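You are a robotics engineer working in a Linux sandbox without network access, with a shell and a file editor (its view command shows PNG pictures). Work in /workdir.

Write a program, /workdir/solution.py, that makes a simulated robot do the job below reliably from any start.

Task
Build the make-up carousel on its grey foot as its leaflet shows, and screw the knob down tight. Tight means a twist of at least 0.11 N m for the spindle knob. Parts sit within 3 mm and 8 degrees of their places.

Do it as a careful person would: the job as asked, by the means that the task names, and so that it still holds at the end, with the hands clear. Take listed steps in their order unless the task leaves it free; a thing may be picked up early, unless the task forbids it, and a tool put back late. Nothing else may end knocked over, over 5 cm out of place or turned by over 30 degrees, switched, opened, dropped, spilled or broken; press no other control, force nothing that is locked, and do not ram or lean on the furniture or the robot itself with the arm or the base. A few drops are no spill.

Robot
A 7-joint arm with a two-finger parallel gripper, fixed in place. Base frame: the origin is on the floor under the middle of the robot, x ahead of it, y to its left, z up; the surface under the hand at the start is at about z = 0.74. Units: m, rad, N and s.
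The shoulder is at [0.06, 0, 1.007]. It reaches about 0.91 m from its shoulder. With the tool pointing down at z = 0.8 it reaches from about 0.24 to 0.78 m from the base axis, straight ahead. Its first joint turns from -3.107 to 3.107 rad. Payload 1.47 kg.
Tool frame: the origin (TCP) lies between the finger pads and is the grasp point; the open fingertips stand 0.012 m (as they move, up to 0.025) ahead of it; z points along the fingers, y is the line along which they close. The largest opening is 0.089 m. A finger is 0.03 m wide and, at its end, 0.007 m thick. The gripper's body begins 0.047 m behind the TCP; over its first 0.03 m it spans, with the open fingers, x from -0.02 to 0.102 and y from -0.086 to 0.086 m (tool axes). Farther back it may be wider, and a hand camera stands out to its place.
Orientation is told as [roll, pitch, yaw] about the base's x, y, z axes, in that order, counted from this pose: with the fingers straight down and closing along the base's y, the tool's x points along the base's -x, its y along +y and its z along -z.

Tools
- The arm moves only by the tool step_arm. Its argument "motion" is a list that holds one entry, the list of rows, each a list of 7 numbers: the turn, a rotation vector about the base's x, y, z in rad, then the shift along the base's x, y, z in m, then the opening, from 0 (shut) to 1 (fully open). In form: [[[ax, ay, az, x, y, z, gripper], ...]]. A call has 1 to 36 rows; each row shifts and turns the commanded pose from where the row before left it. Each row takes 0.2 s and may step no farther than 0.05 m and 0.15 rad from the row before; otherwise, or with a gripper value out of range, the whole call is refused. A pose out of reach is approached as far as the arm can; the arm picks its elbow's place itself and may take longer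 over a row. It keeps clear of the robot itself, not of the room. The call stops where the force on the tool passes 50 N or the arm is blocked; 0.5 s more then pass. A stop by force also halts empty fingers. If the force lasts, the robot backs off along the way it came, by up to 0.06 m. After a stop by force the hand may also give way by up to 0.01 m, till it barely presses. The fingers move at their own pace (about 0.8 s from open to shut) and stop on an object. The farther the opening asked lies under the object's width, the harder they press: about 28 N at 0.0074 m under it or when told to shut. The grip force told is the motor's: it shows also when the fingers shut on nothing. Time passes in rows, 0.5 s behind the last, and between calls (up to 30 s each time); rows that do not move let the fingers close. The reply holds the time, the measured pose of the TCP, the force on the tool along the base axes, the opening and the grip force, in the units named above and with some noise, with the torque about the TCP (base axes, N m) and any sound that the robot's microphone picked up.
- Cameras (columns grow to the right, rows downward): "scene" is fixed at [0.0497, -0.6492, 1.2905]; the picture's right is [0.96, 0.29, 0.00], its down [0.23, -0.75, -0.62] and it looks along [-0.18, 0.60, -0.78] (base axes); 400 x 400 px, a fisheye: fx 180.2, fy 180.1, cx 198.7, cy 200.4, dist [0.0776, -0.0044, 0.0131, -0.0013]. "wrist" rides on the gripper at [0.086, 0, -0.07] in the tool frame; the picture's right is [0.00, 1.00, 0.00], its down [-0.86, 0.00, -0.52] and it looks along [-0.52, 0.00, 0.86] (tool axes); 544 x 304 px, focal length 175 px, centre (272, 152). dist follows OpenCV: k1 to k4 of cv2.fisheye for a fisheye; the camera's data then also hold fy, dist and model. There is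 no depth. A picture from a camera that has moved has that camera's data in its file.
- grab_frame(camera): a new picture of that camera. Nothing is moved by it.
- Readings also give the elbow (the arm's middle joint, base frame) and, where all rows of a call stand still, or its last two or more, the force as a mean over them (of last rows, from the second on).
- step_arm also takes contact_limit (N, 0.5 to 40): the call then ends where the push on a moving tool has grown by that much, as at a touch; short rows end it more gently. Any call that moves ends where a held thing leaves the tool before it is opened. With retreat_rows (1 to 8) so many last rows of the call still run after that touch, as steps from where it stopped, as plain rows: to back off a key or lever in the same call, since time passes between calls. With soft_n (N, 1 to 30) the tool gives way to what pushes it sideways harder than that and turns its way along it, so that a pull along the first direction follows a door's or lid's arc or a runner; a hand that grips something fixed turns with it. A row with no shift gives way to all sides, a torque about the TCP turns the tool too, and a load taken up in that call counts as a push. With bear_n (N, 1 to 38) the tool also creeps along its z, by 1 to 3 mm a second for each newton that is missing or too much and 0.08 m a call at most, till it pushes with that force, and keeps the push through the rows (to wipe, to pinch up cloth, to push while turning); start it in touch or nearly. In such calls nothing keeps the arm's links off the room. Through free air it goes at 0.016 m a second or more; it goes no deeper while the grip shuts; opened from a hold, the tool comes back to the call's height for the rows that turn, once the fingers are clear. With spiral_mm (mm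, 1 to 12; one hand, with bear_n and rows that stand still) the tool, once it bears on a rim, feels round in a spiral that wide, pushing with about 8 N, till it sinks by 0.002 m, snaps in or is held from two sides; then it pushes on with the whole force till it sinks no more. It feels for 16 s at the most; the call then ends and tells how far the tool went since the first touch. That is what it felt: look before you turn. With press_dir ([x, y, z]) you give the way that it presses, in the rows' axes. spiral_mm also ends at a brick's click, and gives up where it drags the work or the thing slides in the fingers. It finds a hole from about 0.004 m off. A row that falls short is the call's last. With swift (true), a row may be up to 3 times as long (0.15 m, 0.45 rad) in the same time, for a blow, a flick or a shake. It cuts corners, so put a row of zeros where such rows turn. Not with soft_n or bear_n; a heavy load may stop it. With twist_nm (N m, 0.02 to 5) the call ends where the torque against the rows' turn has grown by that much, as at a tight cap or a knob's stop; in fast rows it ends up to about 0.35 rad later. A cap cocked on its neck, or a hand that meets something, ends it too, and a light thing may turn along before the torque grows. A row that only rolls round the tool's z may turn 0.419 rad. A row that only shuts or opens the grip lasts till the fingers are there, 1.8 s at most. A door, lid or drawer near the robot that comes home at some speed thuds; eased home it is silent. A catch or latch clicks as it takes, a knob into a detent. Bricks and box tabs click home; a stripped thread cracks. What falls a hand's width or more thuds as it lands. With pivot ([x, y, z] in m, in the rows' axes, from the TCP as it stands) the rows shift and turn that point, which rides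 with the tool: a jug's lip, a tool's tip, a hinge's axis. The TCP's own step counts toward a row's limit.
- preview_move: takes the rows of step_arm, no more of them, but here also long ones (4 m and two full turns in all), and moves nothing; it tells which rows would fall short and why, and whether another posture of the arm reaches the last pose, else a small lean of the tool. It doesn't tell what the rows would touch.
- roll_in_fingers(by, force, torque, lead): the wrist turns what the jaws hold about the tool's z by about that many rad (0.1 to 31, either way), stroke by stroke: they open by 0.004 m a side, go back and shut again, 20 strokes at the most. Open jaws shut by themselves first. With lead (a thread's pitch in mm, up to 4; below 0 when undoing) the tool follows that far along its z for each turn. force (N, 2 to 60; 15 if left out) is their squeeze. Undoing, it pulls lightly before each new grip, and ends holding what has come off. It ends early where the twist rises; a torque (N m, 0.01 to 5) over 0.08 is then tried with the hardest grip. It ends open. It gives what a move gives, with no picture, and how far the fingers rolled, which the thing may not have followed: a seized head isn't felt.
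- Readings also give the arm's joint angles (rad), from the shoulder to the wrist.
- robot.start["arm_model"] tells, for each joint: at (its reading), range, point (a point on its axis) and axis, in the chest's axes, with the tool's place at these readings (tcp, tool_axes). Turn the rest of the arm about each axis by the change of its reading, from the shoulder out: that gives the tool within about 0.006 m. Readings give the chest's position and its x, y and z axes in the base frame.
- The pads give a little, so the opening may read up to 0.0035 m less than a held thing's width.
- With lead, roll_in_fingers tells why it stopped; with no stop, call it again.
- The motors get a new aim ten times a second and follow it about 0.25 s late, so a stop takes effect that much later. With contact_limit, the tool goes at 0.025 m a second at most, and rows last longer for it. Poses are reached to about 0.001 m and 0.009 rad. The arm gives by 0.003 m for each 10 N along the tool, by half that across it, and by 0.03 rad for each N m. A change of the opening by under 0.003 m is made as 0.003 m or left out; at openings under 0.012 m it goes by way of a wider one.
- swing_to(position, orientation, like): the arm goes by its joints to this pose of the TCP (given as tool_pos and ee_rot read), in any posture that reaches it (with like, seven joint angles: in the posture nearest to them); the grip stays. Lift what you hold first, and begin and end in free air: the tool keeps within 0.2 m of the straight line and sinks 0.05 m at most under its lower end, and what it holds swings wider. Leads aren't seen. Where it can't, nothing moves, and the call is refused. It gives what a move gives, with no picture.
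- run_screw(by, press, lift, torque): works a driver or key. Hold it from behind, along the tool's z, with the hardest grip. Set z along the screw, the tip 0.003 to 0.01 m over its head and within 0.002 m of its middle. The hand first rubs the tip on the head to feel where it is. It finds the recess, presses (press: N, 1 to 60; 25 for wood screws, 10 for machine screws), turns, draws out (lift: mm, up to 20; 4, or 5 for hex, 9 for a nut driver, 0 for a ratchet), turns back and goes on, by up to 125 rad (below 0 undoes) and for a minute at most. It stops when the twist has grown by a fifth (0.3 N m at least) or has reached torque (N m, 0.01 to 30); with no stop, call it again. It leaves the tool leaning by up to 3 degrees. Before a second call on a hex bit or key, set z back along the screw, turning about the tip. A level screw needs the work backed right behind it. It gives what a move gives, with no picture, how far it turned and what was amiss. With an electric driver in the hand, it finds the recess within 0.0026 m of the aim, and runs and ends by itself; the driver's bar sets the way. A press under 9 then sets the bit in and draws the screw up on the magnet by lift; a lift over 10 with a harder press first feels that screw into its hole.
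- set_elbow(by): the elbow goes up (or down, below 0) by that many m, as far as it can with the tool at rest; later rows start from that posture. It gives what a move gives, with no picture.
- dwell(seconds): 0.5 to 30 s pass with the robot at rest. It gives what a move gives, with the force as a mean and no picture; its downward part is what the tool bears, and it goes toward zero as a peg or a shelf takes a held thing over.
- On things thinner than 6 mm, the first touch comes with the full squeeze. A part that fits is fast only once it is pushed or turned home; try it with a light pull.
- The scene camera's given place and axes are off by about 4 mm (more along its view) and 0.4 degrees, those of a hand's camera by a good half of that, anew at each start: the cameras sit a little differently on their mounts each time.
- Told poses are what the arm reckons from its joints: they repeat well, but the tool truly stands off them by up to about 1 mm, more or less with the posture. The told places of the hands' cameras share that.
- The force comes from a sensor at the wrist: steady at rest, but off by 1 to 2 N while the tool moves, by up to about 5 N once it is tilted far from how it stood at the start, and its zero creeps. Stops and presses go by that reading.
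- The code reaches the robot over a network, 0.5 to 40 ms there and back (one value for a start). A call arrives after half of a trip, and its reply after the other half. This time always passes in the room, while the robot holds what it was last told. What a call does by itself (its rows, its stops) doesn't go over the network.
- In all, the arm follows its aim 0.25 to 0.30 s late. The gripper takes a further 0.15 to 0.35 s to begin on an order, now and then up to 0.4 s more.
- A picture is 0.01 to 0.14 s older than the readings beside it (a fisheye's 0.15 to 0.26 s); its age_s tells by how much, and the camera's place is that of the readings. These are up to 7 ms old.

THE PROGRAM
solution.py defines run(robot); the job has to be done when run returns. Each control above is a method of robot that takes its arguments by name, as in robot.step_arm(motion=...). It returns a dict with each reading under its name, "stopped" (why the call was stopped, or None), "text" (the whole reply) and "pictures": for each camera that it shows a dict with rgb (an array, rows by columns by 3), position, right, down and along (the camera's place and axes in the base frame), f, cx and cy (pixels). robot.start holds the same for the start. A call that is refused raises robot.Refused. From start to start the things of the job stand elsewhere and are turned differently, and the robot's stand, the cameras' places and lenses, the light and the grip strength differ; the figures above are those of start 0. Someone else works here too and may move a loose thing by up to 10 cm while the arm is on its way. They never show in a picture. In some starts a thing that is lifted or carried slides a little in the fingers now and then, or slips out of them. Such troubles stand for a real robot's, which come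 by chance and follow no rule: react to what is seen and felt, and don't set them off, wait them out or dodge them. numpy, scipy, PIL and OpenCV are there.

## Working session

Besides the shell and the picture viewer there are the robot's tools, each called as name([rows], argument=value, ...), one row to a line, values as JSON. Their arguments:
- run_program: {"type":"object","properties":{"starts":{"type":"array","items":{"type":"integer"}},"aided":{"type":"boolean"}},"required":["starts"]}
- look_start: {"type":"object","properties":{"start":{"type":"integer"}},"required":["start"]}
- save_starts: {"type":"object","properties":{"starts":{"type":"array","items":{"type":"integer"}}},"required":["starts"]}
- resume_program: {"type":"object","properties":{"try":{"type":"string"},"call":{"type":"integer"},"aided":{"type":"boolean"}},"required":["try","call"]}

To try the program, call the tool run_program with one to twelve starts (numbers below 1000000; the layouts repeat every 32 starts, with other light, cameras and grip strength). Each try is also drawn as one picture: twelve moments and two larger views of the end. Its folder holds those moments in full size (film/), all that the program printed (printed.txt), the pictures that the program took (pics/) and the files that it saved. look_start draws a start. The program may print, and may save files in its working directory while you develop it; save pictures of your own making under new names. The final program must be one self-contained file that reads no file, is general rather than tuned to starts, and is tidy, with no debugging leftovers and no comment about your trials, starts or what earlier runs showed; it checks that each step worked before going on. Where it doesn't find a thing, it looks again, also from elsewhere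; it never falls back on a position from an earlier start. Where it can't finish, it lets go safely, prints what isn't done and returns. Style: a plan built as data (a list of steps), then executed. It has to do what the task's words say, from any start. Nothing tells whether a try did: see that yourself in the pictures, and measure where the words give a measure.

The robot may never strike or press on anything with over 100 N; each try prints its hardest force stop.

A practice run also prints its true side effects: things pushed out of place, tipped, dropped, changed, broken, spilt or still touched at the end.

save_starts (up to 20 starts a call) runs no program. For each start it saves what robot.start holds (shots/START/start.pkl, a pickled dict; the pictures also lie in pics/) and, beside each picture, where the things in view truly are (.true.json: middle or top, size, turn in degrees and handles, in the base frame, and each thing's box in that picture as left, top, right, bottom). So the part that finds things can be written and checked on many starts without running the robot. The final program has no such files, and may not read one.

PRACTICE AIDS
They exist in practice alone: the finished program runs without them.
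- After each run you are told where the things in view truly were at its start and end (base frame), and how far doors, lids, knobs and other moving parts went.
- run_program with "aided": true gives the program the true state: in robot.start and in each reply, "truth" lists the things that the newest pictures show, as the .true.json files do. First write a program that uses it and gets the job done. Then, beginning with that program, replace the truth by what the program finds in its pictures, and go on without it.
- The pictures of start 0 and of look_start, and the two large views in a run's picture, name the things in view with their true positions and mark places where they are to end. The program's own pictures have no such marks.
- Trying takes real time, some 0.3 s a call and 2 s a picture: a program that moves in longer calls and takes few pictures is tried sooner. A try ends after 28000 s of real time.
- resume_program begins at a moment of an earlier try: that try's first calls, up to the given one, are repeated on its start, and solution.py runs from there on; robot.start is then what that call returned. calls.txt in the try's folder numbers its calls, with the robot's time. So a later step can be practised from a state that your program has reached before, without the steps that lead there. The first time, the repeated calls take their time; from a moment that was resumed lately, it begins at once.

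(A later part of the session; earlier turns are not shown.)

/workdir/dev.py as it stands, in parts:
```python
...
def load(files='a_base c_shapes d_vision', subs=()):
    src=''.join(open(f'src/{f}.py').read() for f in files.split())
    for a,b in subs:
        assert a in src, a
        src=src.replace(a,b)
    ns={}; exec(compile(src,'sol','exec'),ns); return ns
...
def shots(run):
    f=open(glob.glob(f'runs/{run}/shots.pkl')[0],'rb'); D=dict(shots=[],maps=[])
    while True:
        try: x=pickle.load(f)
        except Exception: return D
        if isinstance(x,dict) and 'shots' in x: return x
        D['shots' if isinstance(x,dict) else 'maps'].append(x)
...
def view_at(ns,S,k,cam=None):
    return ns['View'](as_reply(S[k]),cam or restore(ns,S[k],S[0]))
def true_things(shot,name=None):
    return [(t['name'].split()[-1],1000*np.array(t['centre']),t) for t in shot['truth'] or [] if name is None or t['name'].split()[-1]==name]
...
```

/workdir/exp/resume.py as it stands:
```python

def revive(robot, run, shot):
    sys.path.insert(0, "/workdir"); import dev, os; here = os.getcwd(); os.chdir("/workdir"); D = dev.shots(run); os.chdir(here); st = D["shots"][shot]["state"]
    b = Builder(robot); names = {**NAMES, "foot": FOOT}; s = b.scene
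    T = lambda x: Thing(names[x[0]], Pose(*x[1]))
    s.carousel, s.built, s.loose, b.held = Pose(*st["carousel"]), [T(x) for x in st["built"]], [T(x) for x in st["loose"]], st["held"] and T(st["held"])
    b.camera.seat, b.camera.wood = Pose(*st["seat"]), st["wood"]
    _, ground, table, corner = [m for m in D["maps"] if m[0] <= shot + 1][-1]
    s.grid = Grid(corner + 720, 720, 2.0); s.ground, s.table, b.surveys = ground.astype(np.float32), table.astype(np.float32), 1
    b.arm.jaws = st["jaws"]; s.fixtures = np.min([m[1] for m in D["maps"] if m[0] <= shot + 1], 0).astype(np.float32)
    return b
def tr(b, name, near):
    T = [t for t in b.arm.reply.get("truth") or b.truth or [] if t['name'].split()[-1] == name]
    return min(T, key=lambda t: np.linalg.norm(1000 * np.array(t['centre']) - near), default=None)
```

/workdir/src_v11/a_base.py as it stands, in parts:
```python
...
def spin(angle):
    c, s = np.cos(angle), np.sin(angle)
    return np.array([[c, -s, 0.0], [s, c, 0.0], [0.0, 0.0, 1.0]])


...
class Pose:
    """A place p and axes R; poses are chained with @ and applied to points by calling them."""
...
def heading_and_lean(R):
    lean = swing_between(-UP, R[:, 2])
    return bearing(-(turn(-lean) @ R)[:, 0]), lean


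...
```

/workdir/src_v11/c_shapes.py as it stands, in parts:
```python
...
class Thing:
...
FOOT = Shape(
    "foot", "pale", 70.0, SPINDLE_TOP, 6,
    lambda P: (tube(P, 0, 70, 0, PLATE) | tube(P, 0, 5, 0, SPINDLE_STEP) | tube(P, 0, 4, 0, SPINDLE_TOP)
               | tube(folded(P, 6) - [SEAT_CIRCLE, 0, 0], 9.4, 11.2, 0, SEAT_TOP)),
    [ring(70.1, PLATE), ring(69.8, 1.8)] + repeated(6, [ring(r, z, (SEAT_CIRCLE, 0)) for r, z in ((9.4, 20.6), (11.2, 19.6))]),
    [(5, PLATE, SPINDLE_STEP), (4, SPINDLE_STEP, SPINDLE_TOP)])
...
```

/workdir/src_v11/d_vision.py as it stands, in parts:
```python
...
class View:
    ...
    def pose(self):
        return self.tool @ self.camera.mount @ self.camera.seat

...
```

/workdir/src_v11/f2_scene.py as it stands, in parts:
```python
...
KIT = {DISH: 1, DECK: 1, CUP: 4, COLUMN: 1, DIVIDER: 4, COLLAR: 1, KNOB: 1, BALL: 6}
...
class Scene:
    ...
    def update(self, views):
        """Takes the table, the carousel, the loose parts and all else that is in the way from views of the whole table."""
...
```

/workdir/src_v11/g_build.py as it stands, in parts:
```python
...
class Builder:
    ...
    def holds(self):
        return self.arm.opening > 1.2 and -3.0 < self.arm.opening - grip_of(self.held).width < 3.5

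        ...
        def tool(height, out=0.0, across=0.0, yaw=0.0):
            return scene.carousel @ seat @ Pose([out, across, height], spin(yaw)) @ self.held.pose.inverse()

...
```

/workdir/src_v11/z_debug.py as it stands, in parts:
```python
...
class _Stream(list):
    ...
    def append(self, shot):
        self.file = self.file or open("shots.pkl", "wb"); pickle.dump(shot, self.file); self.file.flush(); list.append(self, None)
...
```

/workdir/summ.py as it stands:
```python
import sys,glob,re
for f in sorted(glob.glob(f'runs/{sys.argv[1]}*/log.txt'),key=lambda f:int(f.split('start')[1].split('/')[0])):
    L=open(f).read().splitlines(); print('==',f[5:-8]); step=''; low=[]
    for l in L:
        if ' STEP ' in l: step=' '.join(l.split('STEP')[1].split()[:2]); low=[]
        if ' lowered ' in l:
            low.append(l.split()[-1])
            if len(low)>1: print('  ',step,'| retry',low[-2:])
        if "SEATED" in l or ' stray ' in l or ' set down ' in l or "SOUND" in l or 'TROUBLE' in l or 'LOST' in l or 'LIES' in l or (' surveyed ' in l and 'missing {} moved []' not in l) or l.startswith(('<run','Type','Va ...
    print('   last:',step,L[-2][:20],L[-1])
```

View /workdir/v/a.png

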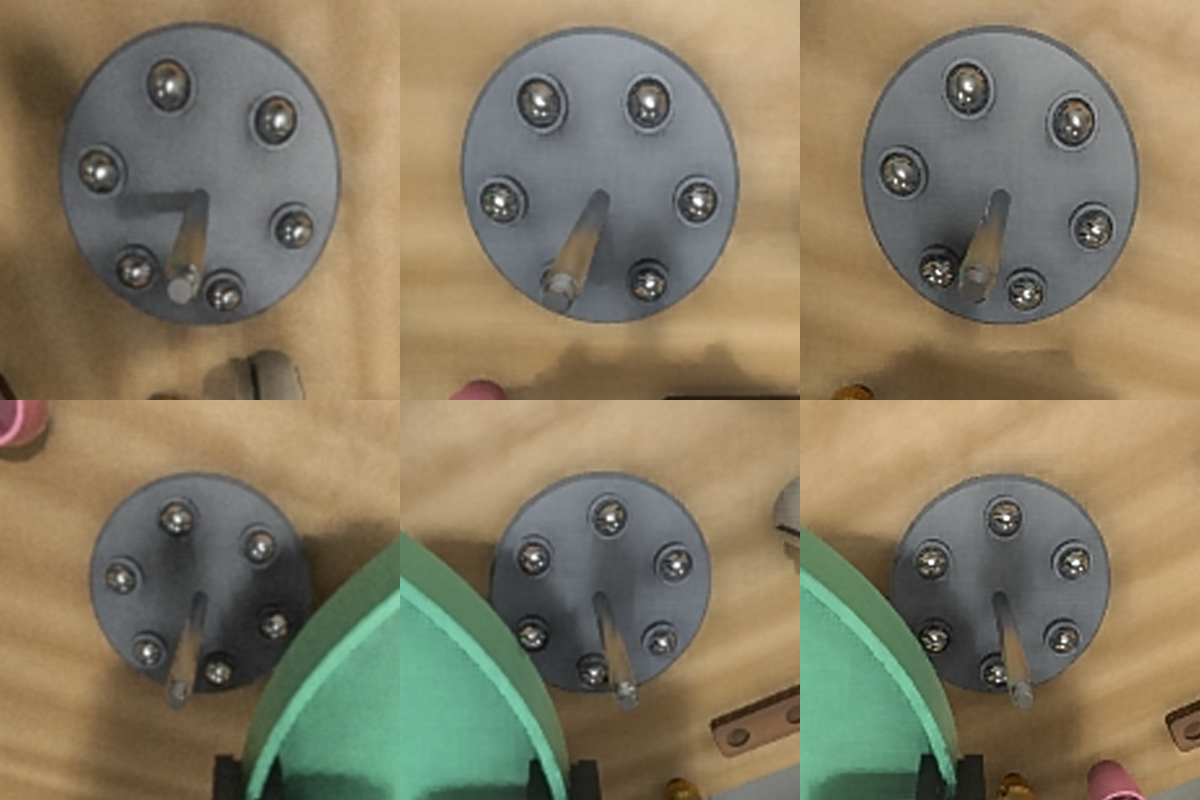

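```bash
cd /workdir && python summ.py 059 | grep -v "cup . | retry\|SEATED ball" | cut -c1-190 | tail -n +71; echo; sed -n '/STEP ball 1/,/STEP ball 2/p' runs/059_start379/log.txt | sed 's/ r\[[^]]*\]//' | cut -c1-170 | head -12; echo; sed -n '/STEP cup 4/,$p' runs/059_start374/log.txt | grep -v "  level" | sed 's/ r\[[^]]*\]//' | cut -c1-150 | head -50
```

```text
   divider 2 | [791 #112 c509] set down divider [ 38.   386.03 743.42] | err [-104.   -69.     1.4] mytilt 90 yaw 177 tilt 90
   divider 2 | [791 #112 c509] TROUBLE the divider is only half turned over || []
   divider 2 | [832 #118 c536] stray divider [ 40.62 385.15 742.18] 0.69 [ 68. 378. 743.] | err [ 0.6 -0.1  0.1] mytilt 90 yaw 0 tilt 90
   divider 2 | retry ['20.60', '2.40']
   divider 4 | [1040 #144 c660] set down divider [ 68. 386. 740.] | err [-2.  0. 28.] mytilt 0 yaw -61 tilt 90
   cup 3 | [1531 #183 c874] TROUBLE the cup is not where it was || []
   cup 3 | [1577 #189 c902] stray cup [597.31 470.11 740.  ] 0.77 [599.93 473.55 783.  ] | err [0.3 0.1 0.5] mytilt 0 yaw 0 tilt 0
   cup 4 | [1727 #209 c982] set down cup [536. 426. 740.] | err [ 214.   -31.  -101.5] mytilt 0 yaw 0 tilt 0
   last: cup 4 [1767 #215 c1009] ca cpu 184 rss 388

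[200 #41 c144] STEP ball 1 into its seat
[206 #42 c148] sight ball [372.58 511.97 740.  ] 0.80 | err [-0.4 -1.   0. ] mytilt 0 yaw 0 tilt 0
[208 #43 c150] sight ball [371.58 511.97 740.  ] 1.17 | err [-1.4 -1.   0. ] mytilt 0 yaw 0 tilt 0
[215 #43 c154] seat cost 1.54
[225 #44 c159] carousel [178.43 642.35 740.  ] 0.47 | err [-0.6  0.3 -0. ] mytilt 0 yaw 0 tilt 0
[233 #45 c165]   level 11.50 True 12.00 [ 0.01 -0.04 -0.06] [0.03, -0.04, 0.0]
[233 #45 c165] lowered 12.00
[238 #45 c168] TROUBLE a pose was out of reach || ['out of reach, approached as far as the arm can: row 5 (row 5: the arm is stretched; short by 0.034 m and 0.0 rad)']
   refused swing_to [-0.22  0.26  1.07] it found no way there; nothing moved
   refused swing_to [-0.25  0.29  1.07] it found no way there; nothing moved
   refused swing_to [-0.29  0.33  1.07] it found no way there; nothing moved
   refused swing_to [-0.18  0.53  1.07] it found no way there; nothing moved

[1468 #152 c818] STEP cup 4 into its hole
[1481 #153 c822] sight cup [625.25 539.41 740.  ] 0.58 | err [0.3 0.4 0.5] mytilt 0 yaw 0 tilt 0
[1483 #154 c824] sight cup [625.31 539.37 740.  ] 0.48 | err [0.3 0.4 0.5] mytilt 0 yaw 0 tilt 0
[1489 #155 c828] gripped cup [12.3   0.64 52.79] 0.33 | err [ 3.6  2.6 -0.5] mytilt 0 yaw 0 tilt 0
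[1491 #155 c829] seat cost 2.24
[1506 #156 c834] hold cup [12.3   0.64 52.79] -1.00 0.44 0.44 | err [-0.1  4.7 -0.5] mytilt 0 yaw 0 tilt 0
[1506 #156 c834] carousel [219.09 490.43 740.  ] 0.52 | err [0.1 0.4 0.5] mytilt 0 yaw 1 tilt 0
[1510 #157 c837] hold cup [12.3   0.64 52.79] -1.00 0.41 0.41 | err [0.1 4.2 0.3] mytilt 0 yaw 0 tilt 0
[1515 #157 c840] lowered 20.30
[1518 #158 c843] hold cup [12.3   0.64 52.79] -1.00 0.42 0.42 | err [0.5 5.1 0.5] mytilt 0 yaw 0 tilt 0
[1523 #158 c846] lowered 20.20
[1525 #159 c849] hold cup [12.3   0.64 52.79] -1.00 0.41 0.41 | err [-0.2  4.2 -0.4] mytilt 0 yaw 0 tilt 0
[1531 #159 c852] lowered 20.30
[1533 #160 c855] hold cup [12.3   0.64 52.79] -1.00 0.45 0.45 | err [ 0.5  4.9 -0.1] mytilt 0 yaw 0 tilt 0
[1538 #160 c858] lowered 20.50
[1541 #161 c861] hold cup [12.3   0.64 52.79] -1.00 0.43 0.43 | err [0.2 4.7 0. ] mytilt 0 yaw 0 tilt 0
[1546 #161 c864] lowered 20.30
[1548 #162 c867] hold cup [12.3   0.64 52.79] -1.00 0.40 0.40 | err [ 0.3  3.9 -0.2] mytilt 0 yaw 0 tilt 0
[1554 #162 c870] lowered 20.40
[1556 #163 c873] hold cup [12.3   0.64 52.79] -1.00 0.43 0.43 | err [ 0.8  4.6 -0.3] mytilt 0 yaw 0 tilt 0
[1561 #163 c876] lowered 20.10
[1564 #164 c879] hold cup [12.3   0.64 52.79] -1.00 0.41 0.41 | err [ 0.1  4.4 -0.1] mytilt 0 yaw 0 tilt 0
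[1569 #164 c882] lowered 20.40
[1571 #165 c885] hold cup [12.3   0.64 52.79] -1.00 0.41 0.41 | err [-0.2  4.3  0. ] mytilt 0 yaw 0 tilt 0
[1579 #165 c890] lowered 15.40
[1582 #166 c893] hold cup [12.3   0.64 52.79] -1.00 0.43 0.43 | err [1.  4.7 0.5] mytilt 0 yaw 0 tilt 0
[1587 #166 c896] lowered 20.20
[1589 #167 c899] hold cup [12.3   0.64 52.79] -1.00 0.42 0.42 | err [ 0.7  4.4 -0.3] mytilt 0 yaw 0 tilt 0
[1595 #167 c902] lowered 20.40
[1597 #168 c905] hold cup [12.3   0.64 52.79] -1.00 0.40 0.40 | err [-0.2  4.6  0. ] mytilt 0 yaw 0 tilt 0
[1605 #168 c910] lowered 15.90
[1606 #168 c911] TROUBLE the cup does not go in || []
[1622 #170 c920] seat cost 3.53
[1658 #171 c924] hold cup [12.3   0.64 52.79] -1.50 0.26 0.26 | err [-2.2 -3.7  0.1] mytilt 0 yaw 0 tilt 0
[1658 #171 c924] carousel [219.18 488.68 740.  ] 0.33 | err [ 0.2 -0.3  0.5] mytilt 0 yaw 0 tilt 0
[1663 #172 c927] hold cup [12.3   0.64 52.79] 0.00 0.26 0.26 | err [-2.  -3.3  0.4] mytilt 0 yaw 0 tilt 0
[1671 #172 c932] lowered 17.30
[1673 #173 c935] hold cup [12.3   0.64 52.79] 0.00 0.25 0.25 | err [-2.  -4.  -0.6] mytilt 0 yaw 0 tilt 0
[1679 #173 c938] lowered 17.60
[1681 #174 c941] hold cup [12.3   0.64 52.79] -1.00 0.24 0.24 | err [-2.6 -3.8 -0.5] mytilt 0 yaw 0 tilt 0
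[1689 #174 c946] lowered 16.50
[1692 #175 c949] hold cup [12.3   0.64 52.79] 0.00 0.25 0.25 | err [-2.5 -3.8 -0.1] mytilt 0 yaw 0 tilt 0
[1700 #175 c954] lowered 11.70
[1703 #176 c957] hold cup [12.3   0.64 52.79] 0.00 0.26 0.26 | err [-2.7 -3.2  0.4] mytilt 0 yaw 0 tilt 0
[1711 #176 c962] lowered 12.00
[1714 #177 c965] hold cup [12.3   0.64 52.79] -1.50 0.24 0.24 | err [-2.3 -3.9  0.1] mytilt 0 yaw 0 tilt 0
[1722 #177 c970] lowered 8.40
[1726 #177 c973] TROUBLE a pose was out of reach || ['out of reach, approached as far as the arm can: row 3 (row 3: the arm is stretched; short by 0.0
   refused swing_to [-0.12  0.33  1.07] it found no way there; nothing moved
[1766 #188 c1009] surveyed missing {} moved [] carousel [219.31 490.62 740.  ]
```

```bash
cd /workdir && sed -n '/STEP column/,/STEP divider 1/p' runs/059_start374/log.txt | cut -c1-170 | head -44; sed -n '/STEP column/,/TROUBLE/p' runs/059_start377/log.txt | cut -c1-200
```

```text
[602 #79 c368] STEP column over the spindle
[609 #80 c372] sight column [614.69 327.62 740.  ] r[-0.0, -0.0, 0.275] 0.43 | err [ 0.7 -0.4  0.5] mytilt 0 yaw 1 tilt 0
[610 #81 c374] sight column [614.67 328.06 740.  ] r[-0.0, -0.0, 0.277] 0.37 | err [0.7 0.1 0.5] mytilt 0 yaw 1 tilt 0
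[617 #82 c378] gripped column [-2.13  1.34 82.43] r[-3.054, -0.729, -0.004] 0.24 | err [ 0.4 -2.1  0.5] mytilt 0 yaw 4 tilt 0
[619 #82 c379] seat cost 0.36
[628 #83 c383] hold column [-2.13  1.34 82.43] r[-3.054, -0.729, -0.004] -2.00 0.26 0.26 | err [ 0.9 -2.2  0.2] mytilt 0 yaw 4 tilt 0
[628 #83 c383] carousel [219.44 489.44 740.  ] r[-0.0, 0.0, 2.161] 0.53 | err [ 0.4 -0.6 -0. ] mytilt 0 yaw 5 tilt 0
[630 #84 c386] hold column [-2.13  1.34 82.43] r[-3.054, -0.729, -0.004] -2.00 0.27 0.26 | err [ 1.  -2.   0.5] mytilt 0 yaw 4 tilt 0
[636 #84 c389]   level 105 True 105.20 [-0.21 -0.11 -0.05] [-0.01, -0.04, 0.0]
[639 #84 c391]   level 90 True 89.80 [ 0.03 -0.24  0.05] [-0.01, -0.01, 0.0]
[643 #84 c393]   level 26 False 64.70 [-0.02 -0.27 -0.41] [0.01, -0.04, 0.0]
[645 #84 c395]   level 26 False 64.70 [-0.06 -0.7   0.37] [0.01, -0.03, 0.0]
[647 #84 c397]   level 26 False 63.90 [-0.02 -0.52  0.04] [0.02, -0.01, 0.01]
[650 #84 c399]   level 26 False 63.70 [-0.03 -0.65  0.27] [0.01, 0.0, 0.01]
[652 #84 c401]   level 26 False 62.80 [-0.05 -0.22 -0.13] [-0.02, -0.01, 0.0]
[655 #84 c403]   level 26 False 60.90 [ 0.14 -0.41 -0.06] [-0.04, 0.01, 0.0]
[655 #84 c403] lowered 60.90
[658 #85 c406] hold column [-2.13  1.34 82.43] r[-3.054, -0.729, -0.004] -2.50 0.27 0.25 | err [ 0.4 -1.7 -0.1] mytilt 0 yaw 4 tilt 2
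[664 #85 c409]   level 105 True 105.30 [-0.02  0.12  0.08] [-0.02, -0.01, 0.01]
[667 #85 c411]   level 90 True 90.10 [ 0.13 -0.14  0.08] [0.0, 0.01, 0.0]
[670 #85 c413]   level 26 False 69.90 [ 0.31 -0.22 -0.24] [0.03, -0.03, 0.01]
[673 #85 c415]   level 26 False 69.10 [ 0.42 -0.78  0.03] [0.04, -0.01, 0.01]
[675 #85 c417]   level 26 False 68.10 [ 0.45 -0.76  0.22] [0.02, -0.02, 0.01]
[678 #85 c419]   level 26 False 66.70 [ 0.34 -0.62  0.16] [0.02, 0.0, 0.0]
[680 #85 c421]   level 26 False 65.30 [ 0.29 -0.69  0.14] [0.03, 0.01, 0.01]
[683 #85 c423]   level 26 False 63.50 [ 0.35 -0.49 -0.04] [0.01, 0.04, 0.01]
[683 #85 c423] lowered 63.50
[686 #86 c426] hold column [-2.13  1.34 82.43] r[-3.054, -0.729, -0.004] -2.50 0.26 0.25 | err [ 0.9 -1.5 -0.3] mytilt 0 yaw 3 tilt 2
[692 #86 c429]   level 105 True 105.40 [0.05 0.03 0.19] [-0.02, 0.02, 0.01]
[695 #86 c431]   level 90 True 90.30 [ 0.   -0.12  0.1 ] [0.0, 0.01, 0.0]
[698 #86 c433]   level 26 False 76.00 [-0.1  -0.41 -0.03] [-0.01, -0.01, 0.0]
[700 #86 c435]   level 26 False 75.70 [-0.04 -0.41  0.13] [0.01, 0.01, 0.0]
[703 #86 c437]   level 26 False 75.60 [ 0.12 -0.49 -0.06] [0.03, 0.0, -0.01]
[705 #86 c439]   level 26 False 75.20 [ 0.11 -0.69 -0.02] [0.02, 0.02, 0.0]
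[708 #86 c441]   level 26 False 74.90 [ 0.24 -0.68  0.22] [0.04, 0.06, 0.0]
[710 #86 c443]   level 26 False 74.40 [ 0.26 -0.66 -0.03] [0.04, 0.03, 0.01]
[710 #86 c443] lowered 74.40
[714 #87 c446] hold column [-2.13  1.34 82.43] r[-3.054, -0.729, -0.004] -3.00 0.25 0.23 | err [ 0.4 -0.7  0.5] mytilt 0 yaw 4 tilt 3
[719 #87 c449]   level 105 True 105.50 [0.58 0.66 0.66] [0.08, -0.04, 0.0]
[722 #87 c451]   level 90 True 89.60 [ 0.79  0.02 -0.15] [0.05, 0.0, 0.01]
[727 #87 c453]   level 26 True 26.60 [ 2.48 -1.1   1.5 ] [0.02, -0.16, 0.0]
[729 #87 c455]   level 24 True 23.50 [0.68 0.04 0.59] [0.03, -0.02, 0.0]
[734 #87 c457]   level -1.00 True -0.10 [-0.25 -0.04  0.55] [0.03, 0.01, 0.01]
[734 #87 c457] lowered -0.10
[399 #54 c259] STEP column over the spindle
[407 #55 c263] sight column [171.12 590.13 740.  ] r[-0.0, 0.0, 1.134] 0.23 | err [-0.9  9.1  0.5] mytilt 0 yaw -4 tilt 0
[409 #56 c265] sight column [166.53 591.78 740.  ] r[-0.0, 0.0, 1.197] 0.22 | err [-5.5 10.8  0.5] mytilt 0 yaw -0 tilt 0
[409 #56 c265] TROUBLE the column is not where it was || []
```

```bash
cd /workdir && cat > t81.py <<'E'
import dev,sys,glob,numpy as np,pickle
ns=dev.load(dev.ALL); globals().update({k:v for k,v in ns.items() if not k.startswith('__')})
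N={s.name:s for s in [*KIT,FOOT]}; R=[]
for f in sorted(glob.glob('runs/059_*/shots.pkl')+glob.glob('runs/04[678]_*/shots.pkl')):
    run=f[5:-10]; S=dev.shots(run)['shots']
    for k,x in enumerate(S[:-1]):
        if x['tag'][:1]==['look'] and x['tag'][1]=='take' and x['state']['held'] and S[k+1]['state']['held']:
            name=x['state']['held'][0]; v=dev.view_at(ns,S,k)
            a=Thing(N[name],v.tool@Pose(*x['state']['held'][1])); b=Thing(N[name],v.tool@Pose(*S[k+1]['state']['held'][1]))
            T=[c for _,c,t in dev.true_things(x,name) if np.linalg.norm(c-a.middle)<12]
            if T and a.pose.tilt<0.02:
                H=spin(heading_and_lean(v.tool.R)[0])
                R.append(dict(run=run,k=k,name=name,before=(a.middle-T[0])@H,after=(b.middle-T[0])@H,pitch=np.pi-v.tool.tilt,x=x,first=S[0],true=T[0]))
pickle.dump(R,open('data/holds.pkl','wb'))
np.set_printoptions(suppress=True,precision=1,linewidth=200)
for name in N:
    r=[q for q in R if q['name']==name]
    if r:
        B,A=[np.array([q[w][:2] for q in r]) for w in ('before','after')]
        print(name,len(r),'before mean',B.mean(0),'sd',B.std(0),'>1.8:',(np.linalg.norm(B,axis=1)>1.8).sum(),'| after mean',A.mean(0),'sd',A.std(0),'>1.8:',(np.linalg.norm(A,axis=1)>1.8).sum())
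for q in R:
    if max(np.linalg.norm(q[w][:2]) for w in ('before','after'))>2.0 and q['name']!='divider': print(q['run'],q['k'],q['name'],q['before'],q['after'],round(np.degrees(q['pitch'])))
E
python t81.py
```

```text
dish 55 before mean [ 0.1 -0.4] sd [0.7 0.7] >1.8: 1 | after mean [0.  0.3] sd [0.5 1.1] >1.8: 7
deck 47 before mean [0.2 0. ] sd [1.1 0.8] >1.8: 7 | after mean [-0.2  0. ] sd [0.5 0.8] >1.8: 3
cup 184 before mean [-0.2  0. ] sd [0.5 0.5] >1.8: 2 | after mean [-0.2  0. ] sd [0.7 0.5] >1.8: 4
column 47 before mean [-0.4  0. ] sd [0.5 0.4] >1.8: 0 | after mean [-0.4  0.1] sd [0.6 0.5] >1.8: 1
divider 193 before mean [-0.2  0. ] sd [0.9 0.5] >1.8: 4 | after mean [-0.2  0.1] sd [0.9 0.5] >1.8: 5
collar 46 before mean [-0.3  0. ] sd [0.5 0.5] >1.8: 1 | after mean [-0.3  0. ] sd [0.6 0.5] >1.8: 2
knob 45 before mean [-0.1 -0.1] sd [0.5 0.4] >1.8: 0 | after mean [-0.3 -0.1] sd [0.6 0.4] >1.8: 0
046_start320 109 deck [2.3 1.3 0.4] [ 1.6 -1.2  0.4] 0
046_start320 115 collar [-0.6  1.9 -0. ] [-1.   2.3 -0. ] 1
046_start320 136 cup [-0.4  1.7 -0.5] [-1.1  1.9 -0.5] 0
046_start322 87 deck [4.2 0.7 0.1] [ 0.1 -0.2  0.1] 36
046_start328 93 deck [ 0.9 -0.5 -3.1] [-0.8  2.  -3.1] 36
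046_start331 129 deck [ 2.7  0.2 -1.9] [-0.3  1.6 -1.9] 24
046_start331 135 collar [-0.9  0.  -0. ] [-2.2 -0.  -0. ] 24
047_start343 48 dish [-0.3 -0.6  0.1] [-0.1 -2.6  0.1] 0
047_start343 77 dish [-0.1  0.5 -0.4] [ 1.   3.5 -0.4] 0
047_start343 92 dish [1.  1.  0.2] [ 1.1 -2.1  0.2] 0
047_start343 145 dish [ 0.2 -1.3 -0.3] [ 0.6  2.1 -0.3] 0
047_start343 160 dish [ 0.2 -0.3 -0.4] [ 0.6  2.9 -0.4] 0
047_start343 189 dish [ 0.7 -0.6 -0.3] [ 0.8  2.8 -0.3] 1
047_start343 204 dish [ 0.4 -0.3 -0.3] [ 0.9  2.8 -0.3] 0
048_start343 84 deck [ 3.1 -0.9 -1.9] [ 0.2 -0.5 -1.9] 24
048_start350 87 deck [ 0.5  1.7 -0.2] [-0.6  2.1 -0.2] 0
059_start374 82 column [-0.5  0.3  0.5] [1.2 1.7 0.5] 0
059_start374 155 cup [ 0.5 -0.1 -0.5] [ 4.4  0.4 -0.5] 24
059_start382 48 dish [ 1.8 -1.3 -0. ] [ 0.5  0.2 -0. ] 0
```

```bash
cd /workdir && ls && wc -l src/*.py && cat final.py && cat build.sh
```

```text
build.sh
data
dev.py
dl.sh
dl2.sh
e.py
e0.pkl
e1.py
e2.py
e3.py
ed.py
exp
final.py
geo.py
geo2.py
lib0.py
mk.sh
pics
runs
shots
show.py
solution.py
src
src_v1
src_v10
src_v11
src_v2
src_v3
src_v4
src_v5
src_v6
src_v7
src_v8
src_v9
start0
summ.py
t1.py
t10.py
t11.py
t12.py
t13.py
t14.py
t15.py
t16.py
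t17.py
t18.py
t19.py
t2.py
t20.py
t21.py
t22.py
t23.py
t24.py
t25.py
t26.py
t27.py
t28.py
t29.py
t3.py
t30.py
t31.py
t32.py
t33.py
t34.py
t35.py
t36.py
t37.py
t38.py
t39.py
t4.py
t40.py
t41.py
t42.py
t43.py
t44.py
t45.py
t46.py
t47.py
t48.py
t49.py
t5.py
t50.py
t51.py
t52.py
t53.py
t54.py
t55.py
t56.py
t57.py
t58.py
t59.py
t6.py
t60.py
t61.py
t62.py
t63.py
t64.py
t65.py
t66.py
t67.py
t68.py
t69.py
t7.py
t70.py
t71.py
t72.py
t73.py
t74.py
t75.py
t76.py
t77.py
t78.py
t79.py
t8.py
t80.py
t81.py
t9.py
v
   121 src/a_base.py
   144 src/b_arm.py
   181 src/c_shapes.py
   311 src/d_vision.py
   121 src/e1_scene.py
   128 src/e2_locate.py
   156 src/f1_grasp.py
   268 src/f2_scene.py
   697 src/g_build.py
    81 src/z_debug.py
  2208 total
import re,glob
s=''.join(open(f).read() for f in sorted(glob.glob('src/[a-y]*.py')))
s=s.replace('    def note(self, *what):\n        pass\n\n','')
s=re.sub(r'^ *(if touched: )?self\.note\(".*\n','',s,flags=re.M)
open('solution.py','w').write(s)
#!/bin/bash
# ./build.sh [final | exp FILE]
cd /workdir
cat src/[a-y]*.py > solution.py
[ "$1" = final ] || cat src/z_debug.py >> solution.py
[ "$1" = exp ] && cat exp/resume.py $2 >> solution.py
python -c "import solution"
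```

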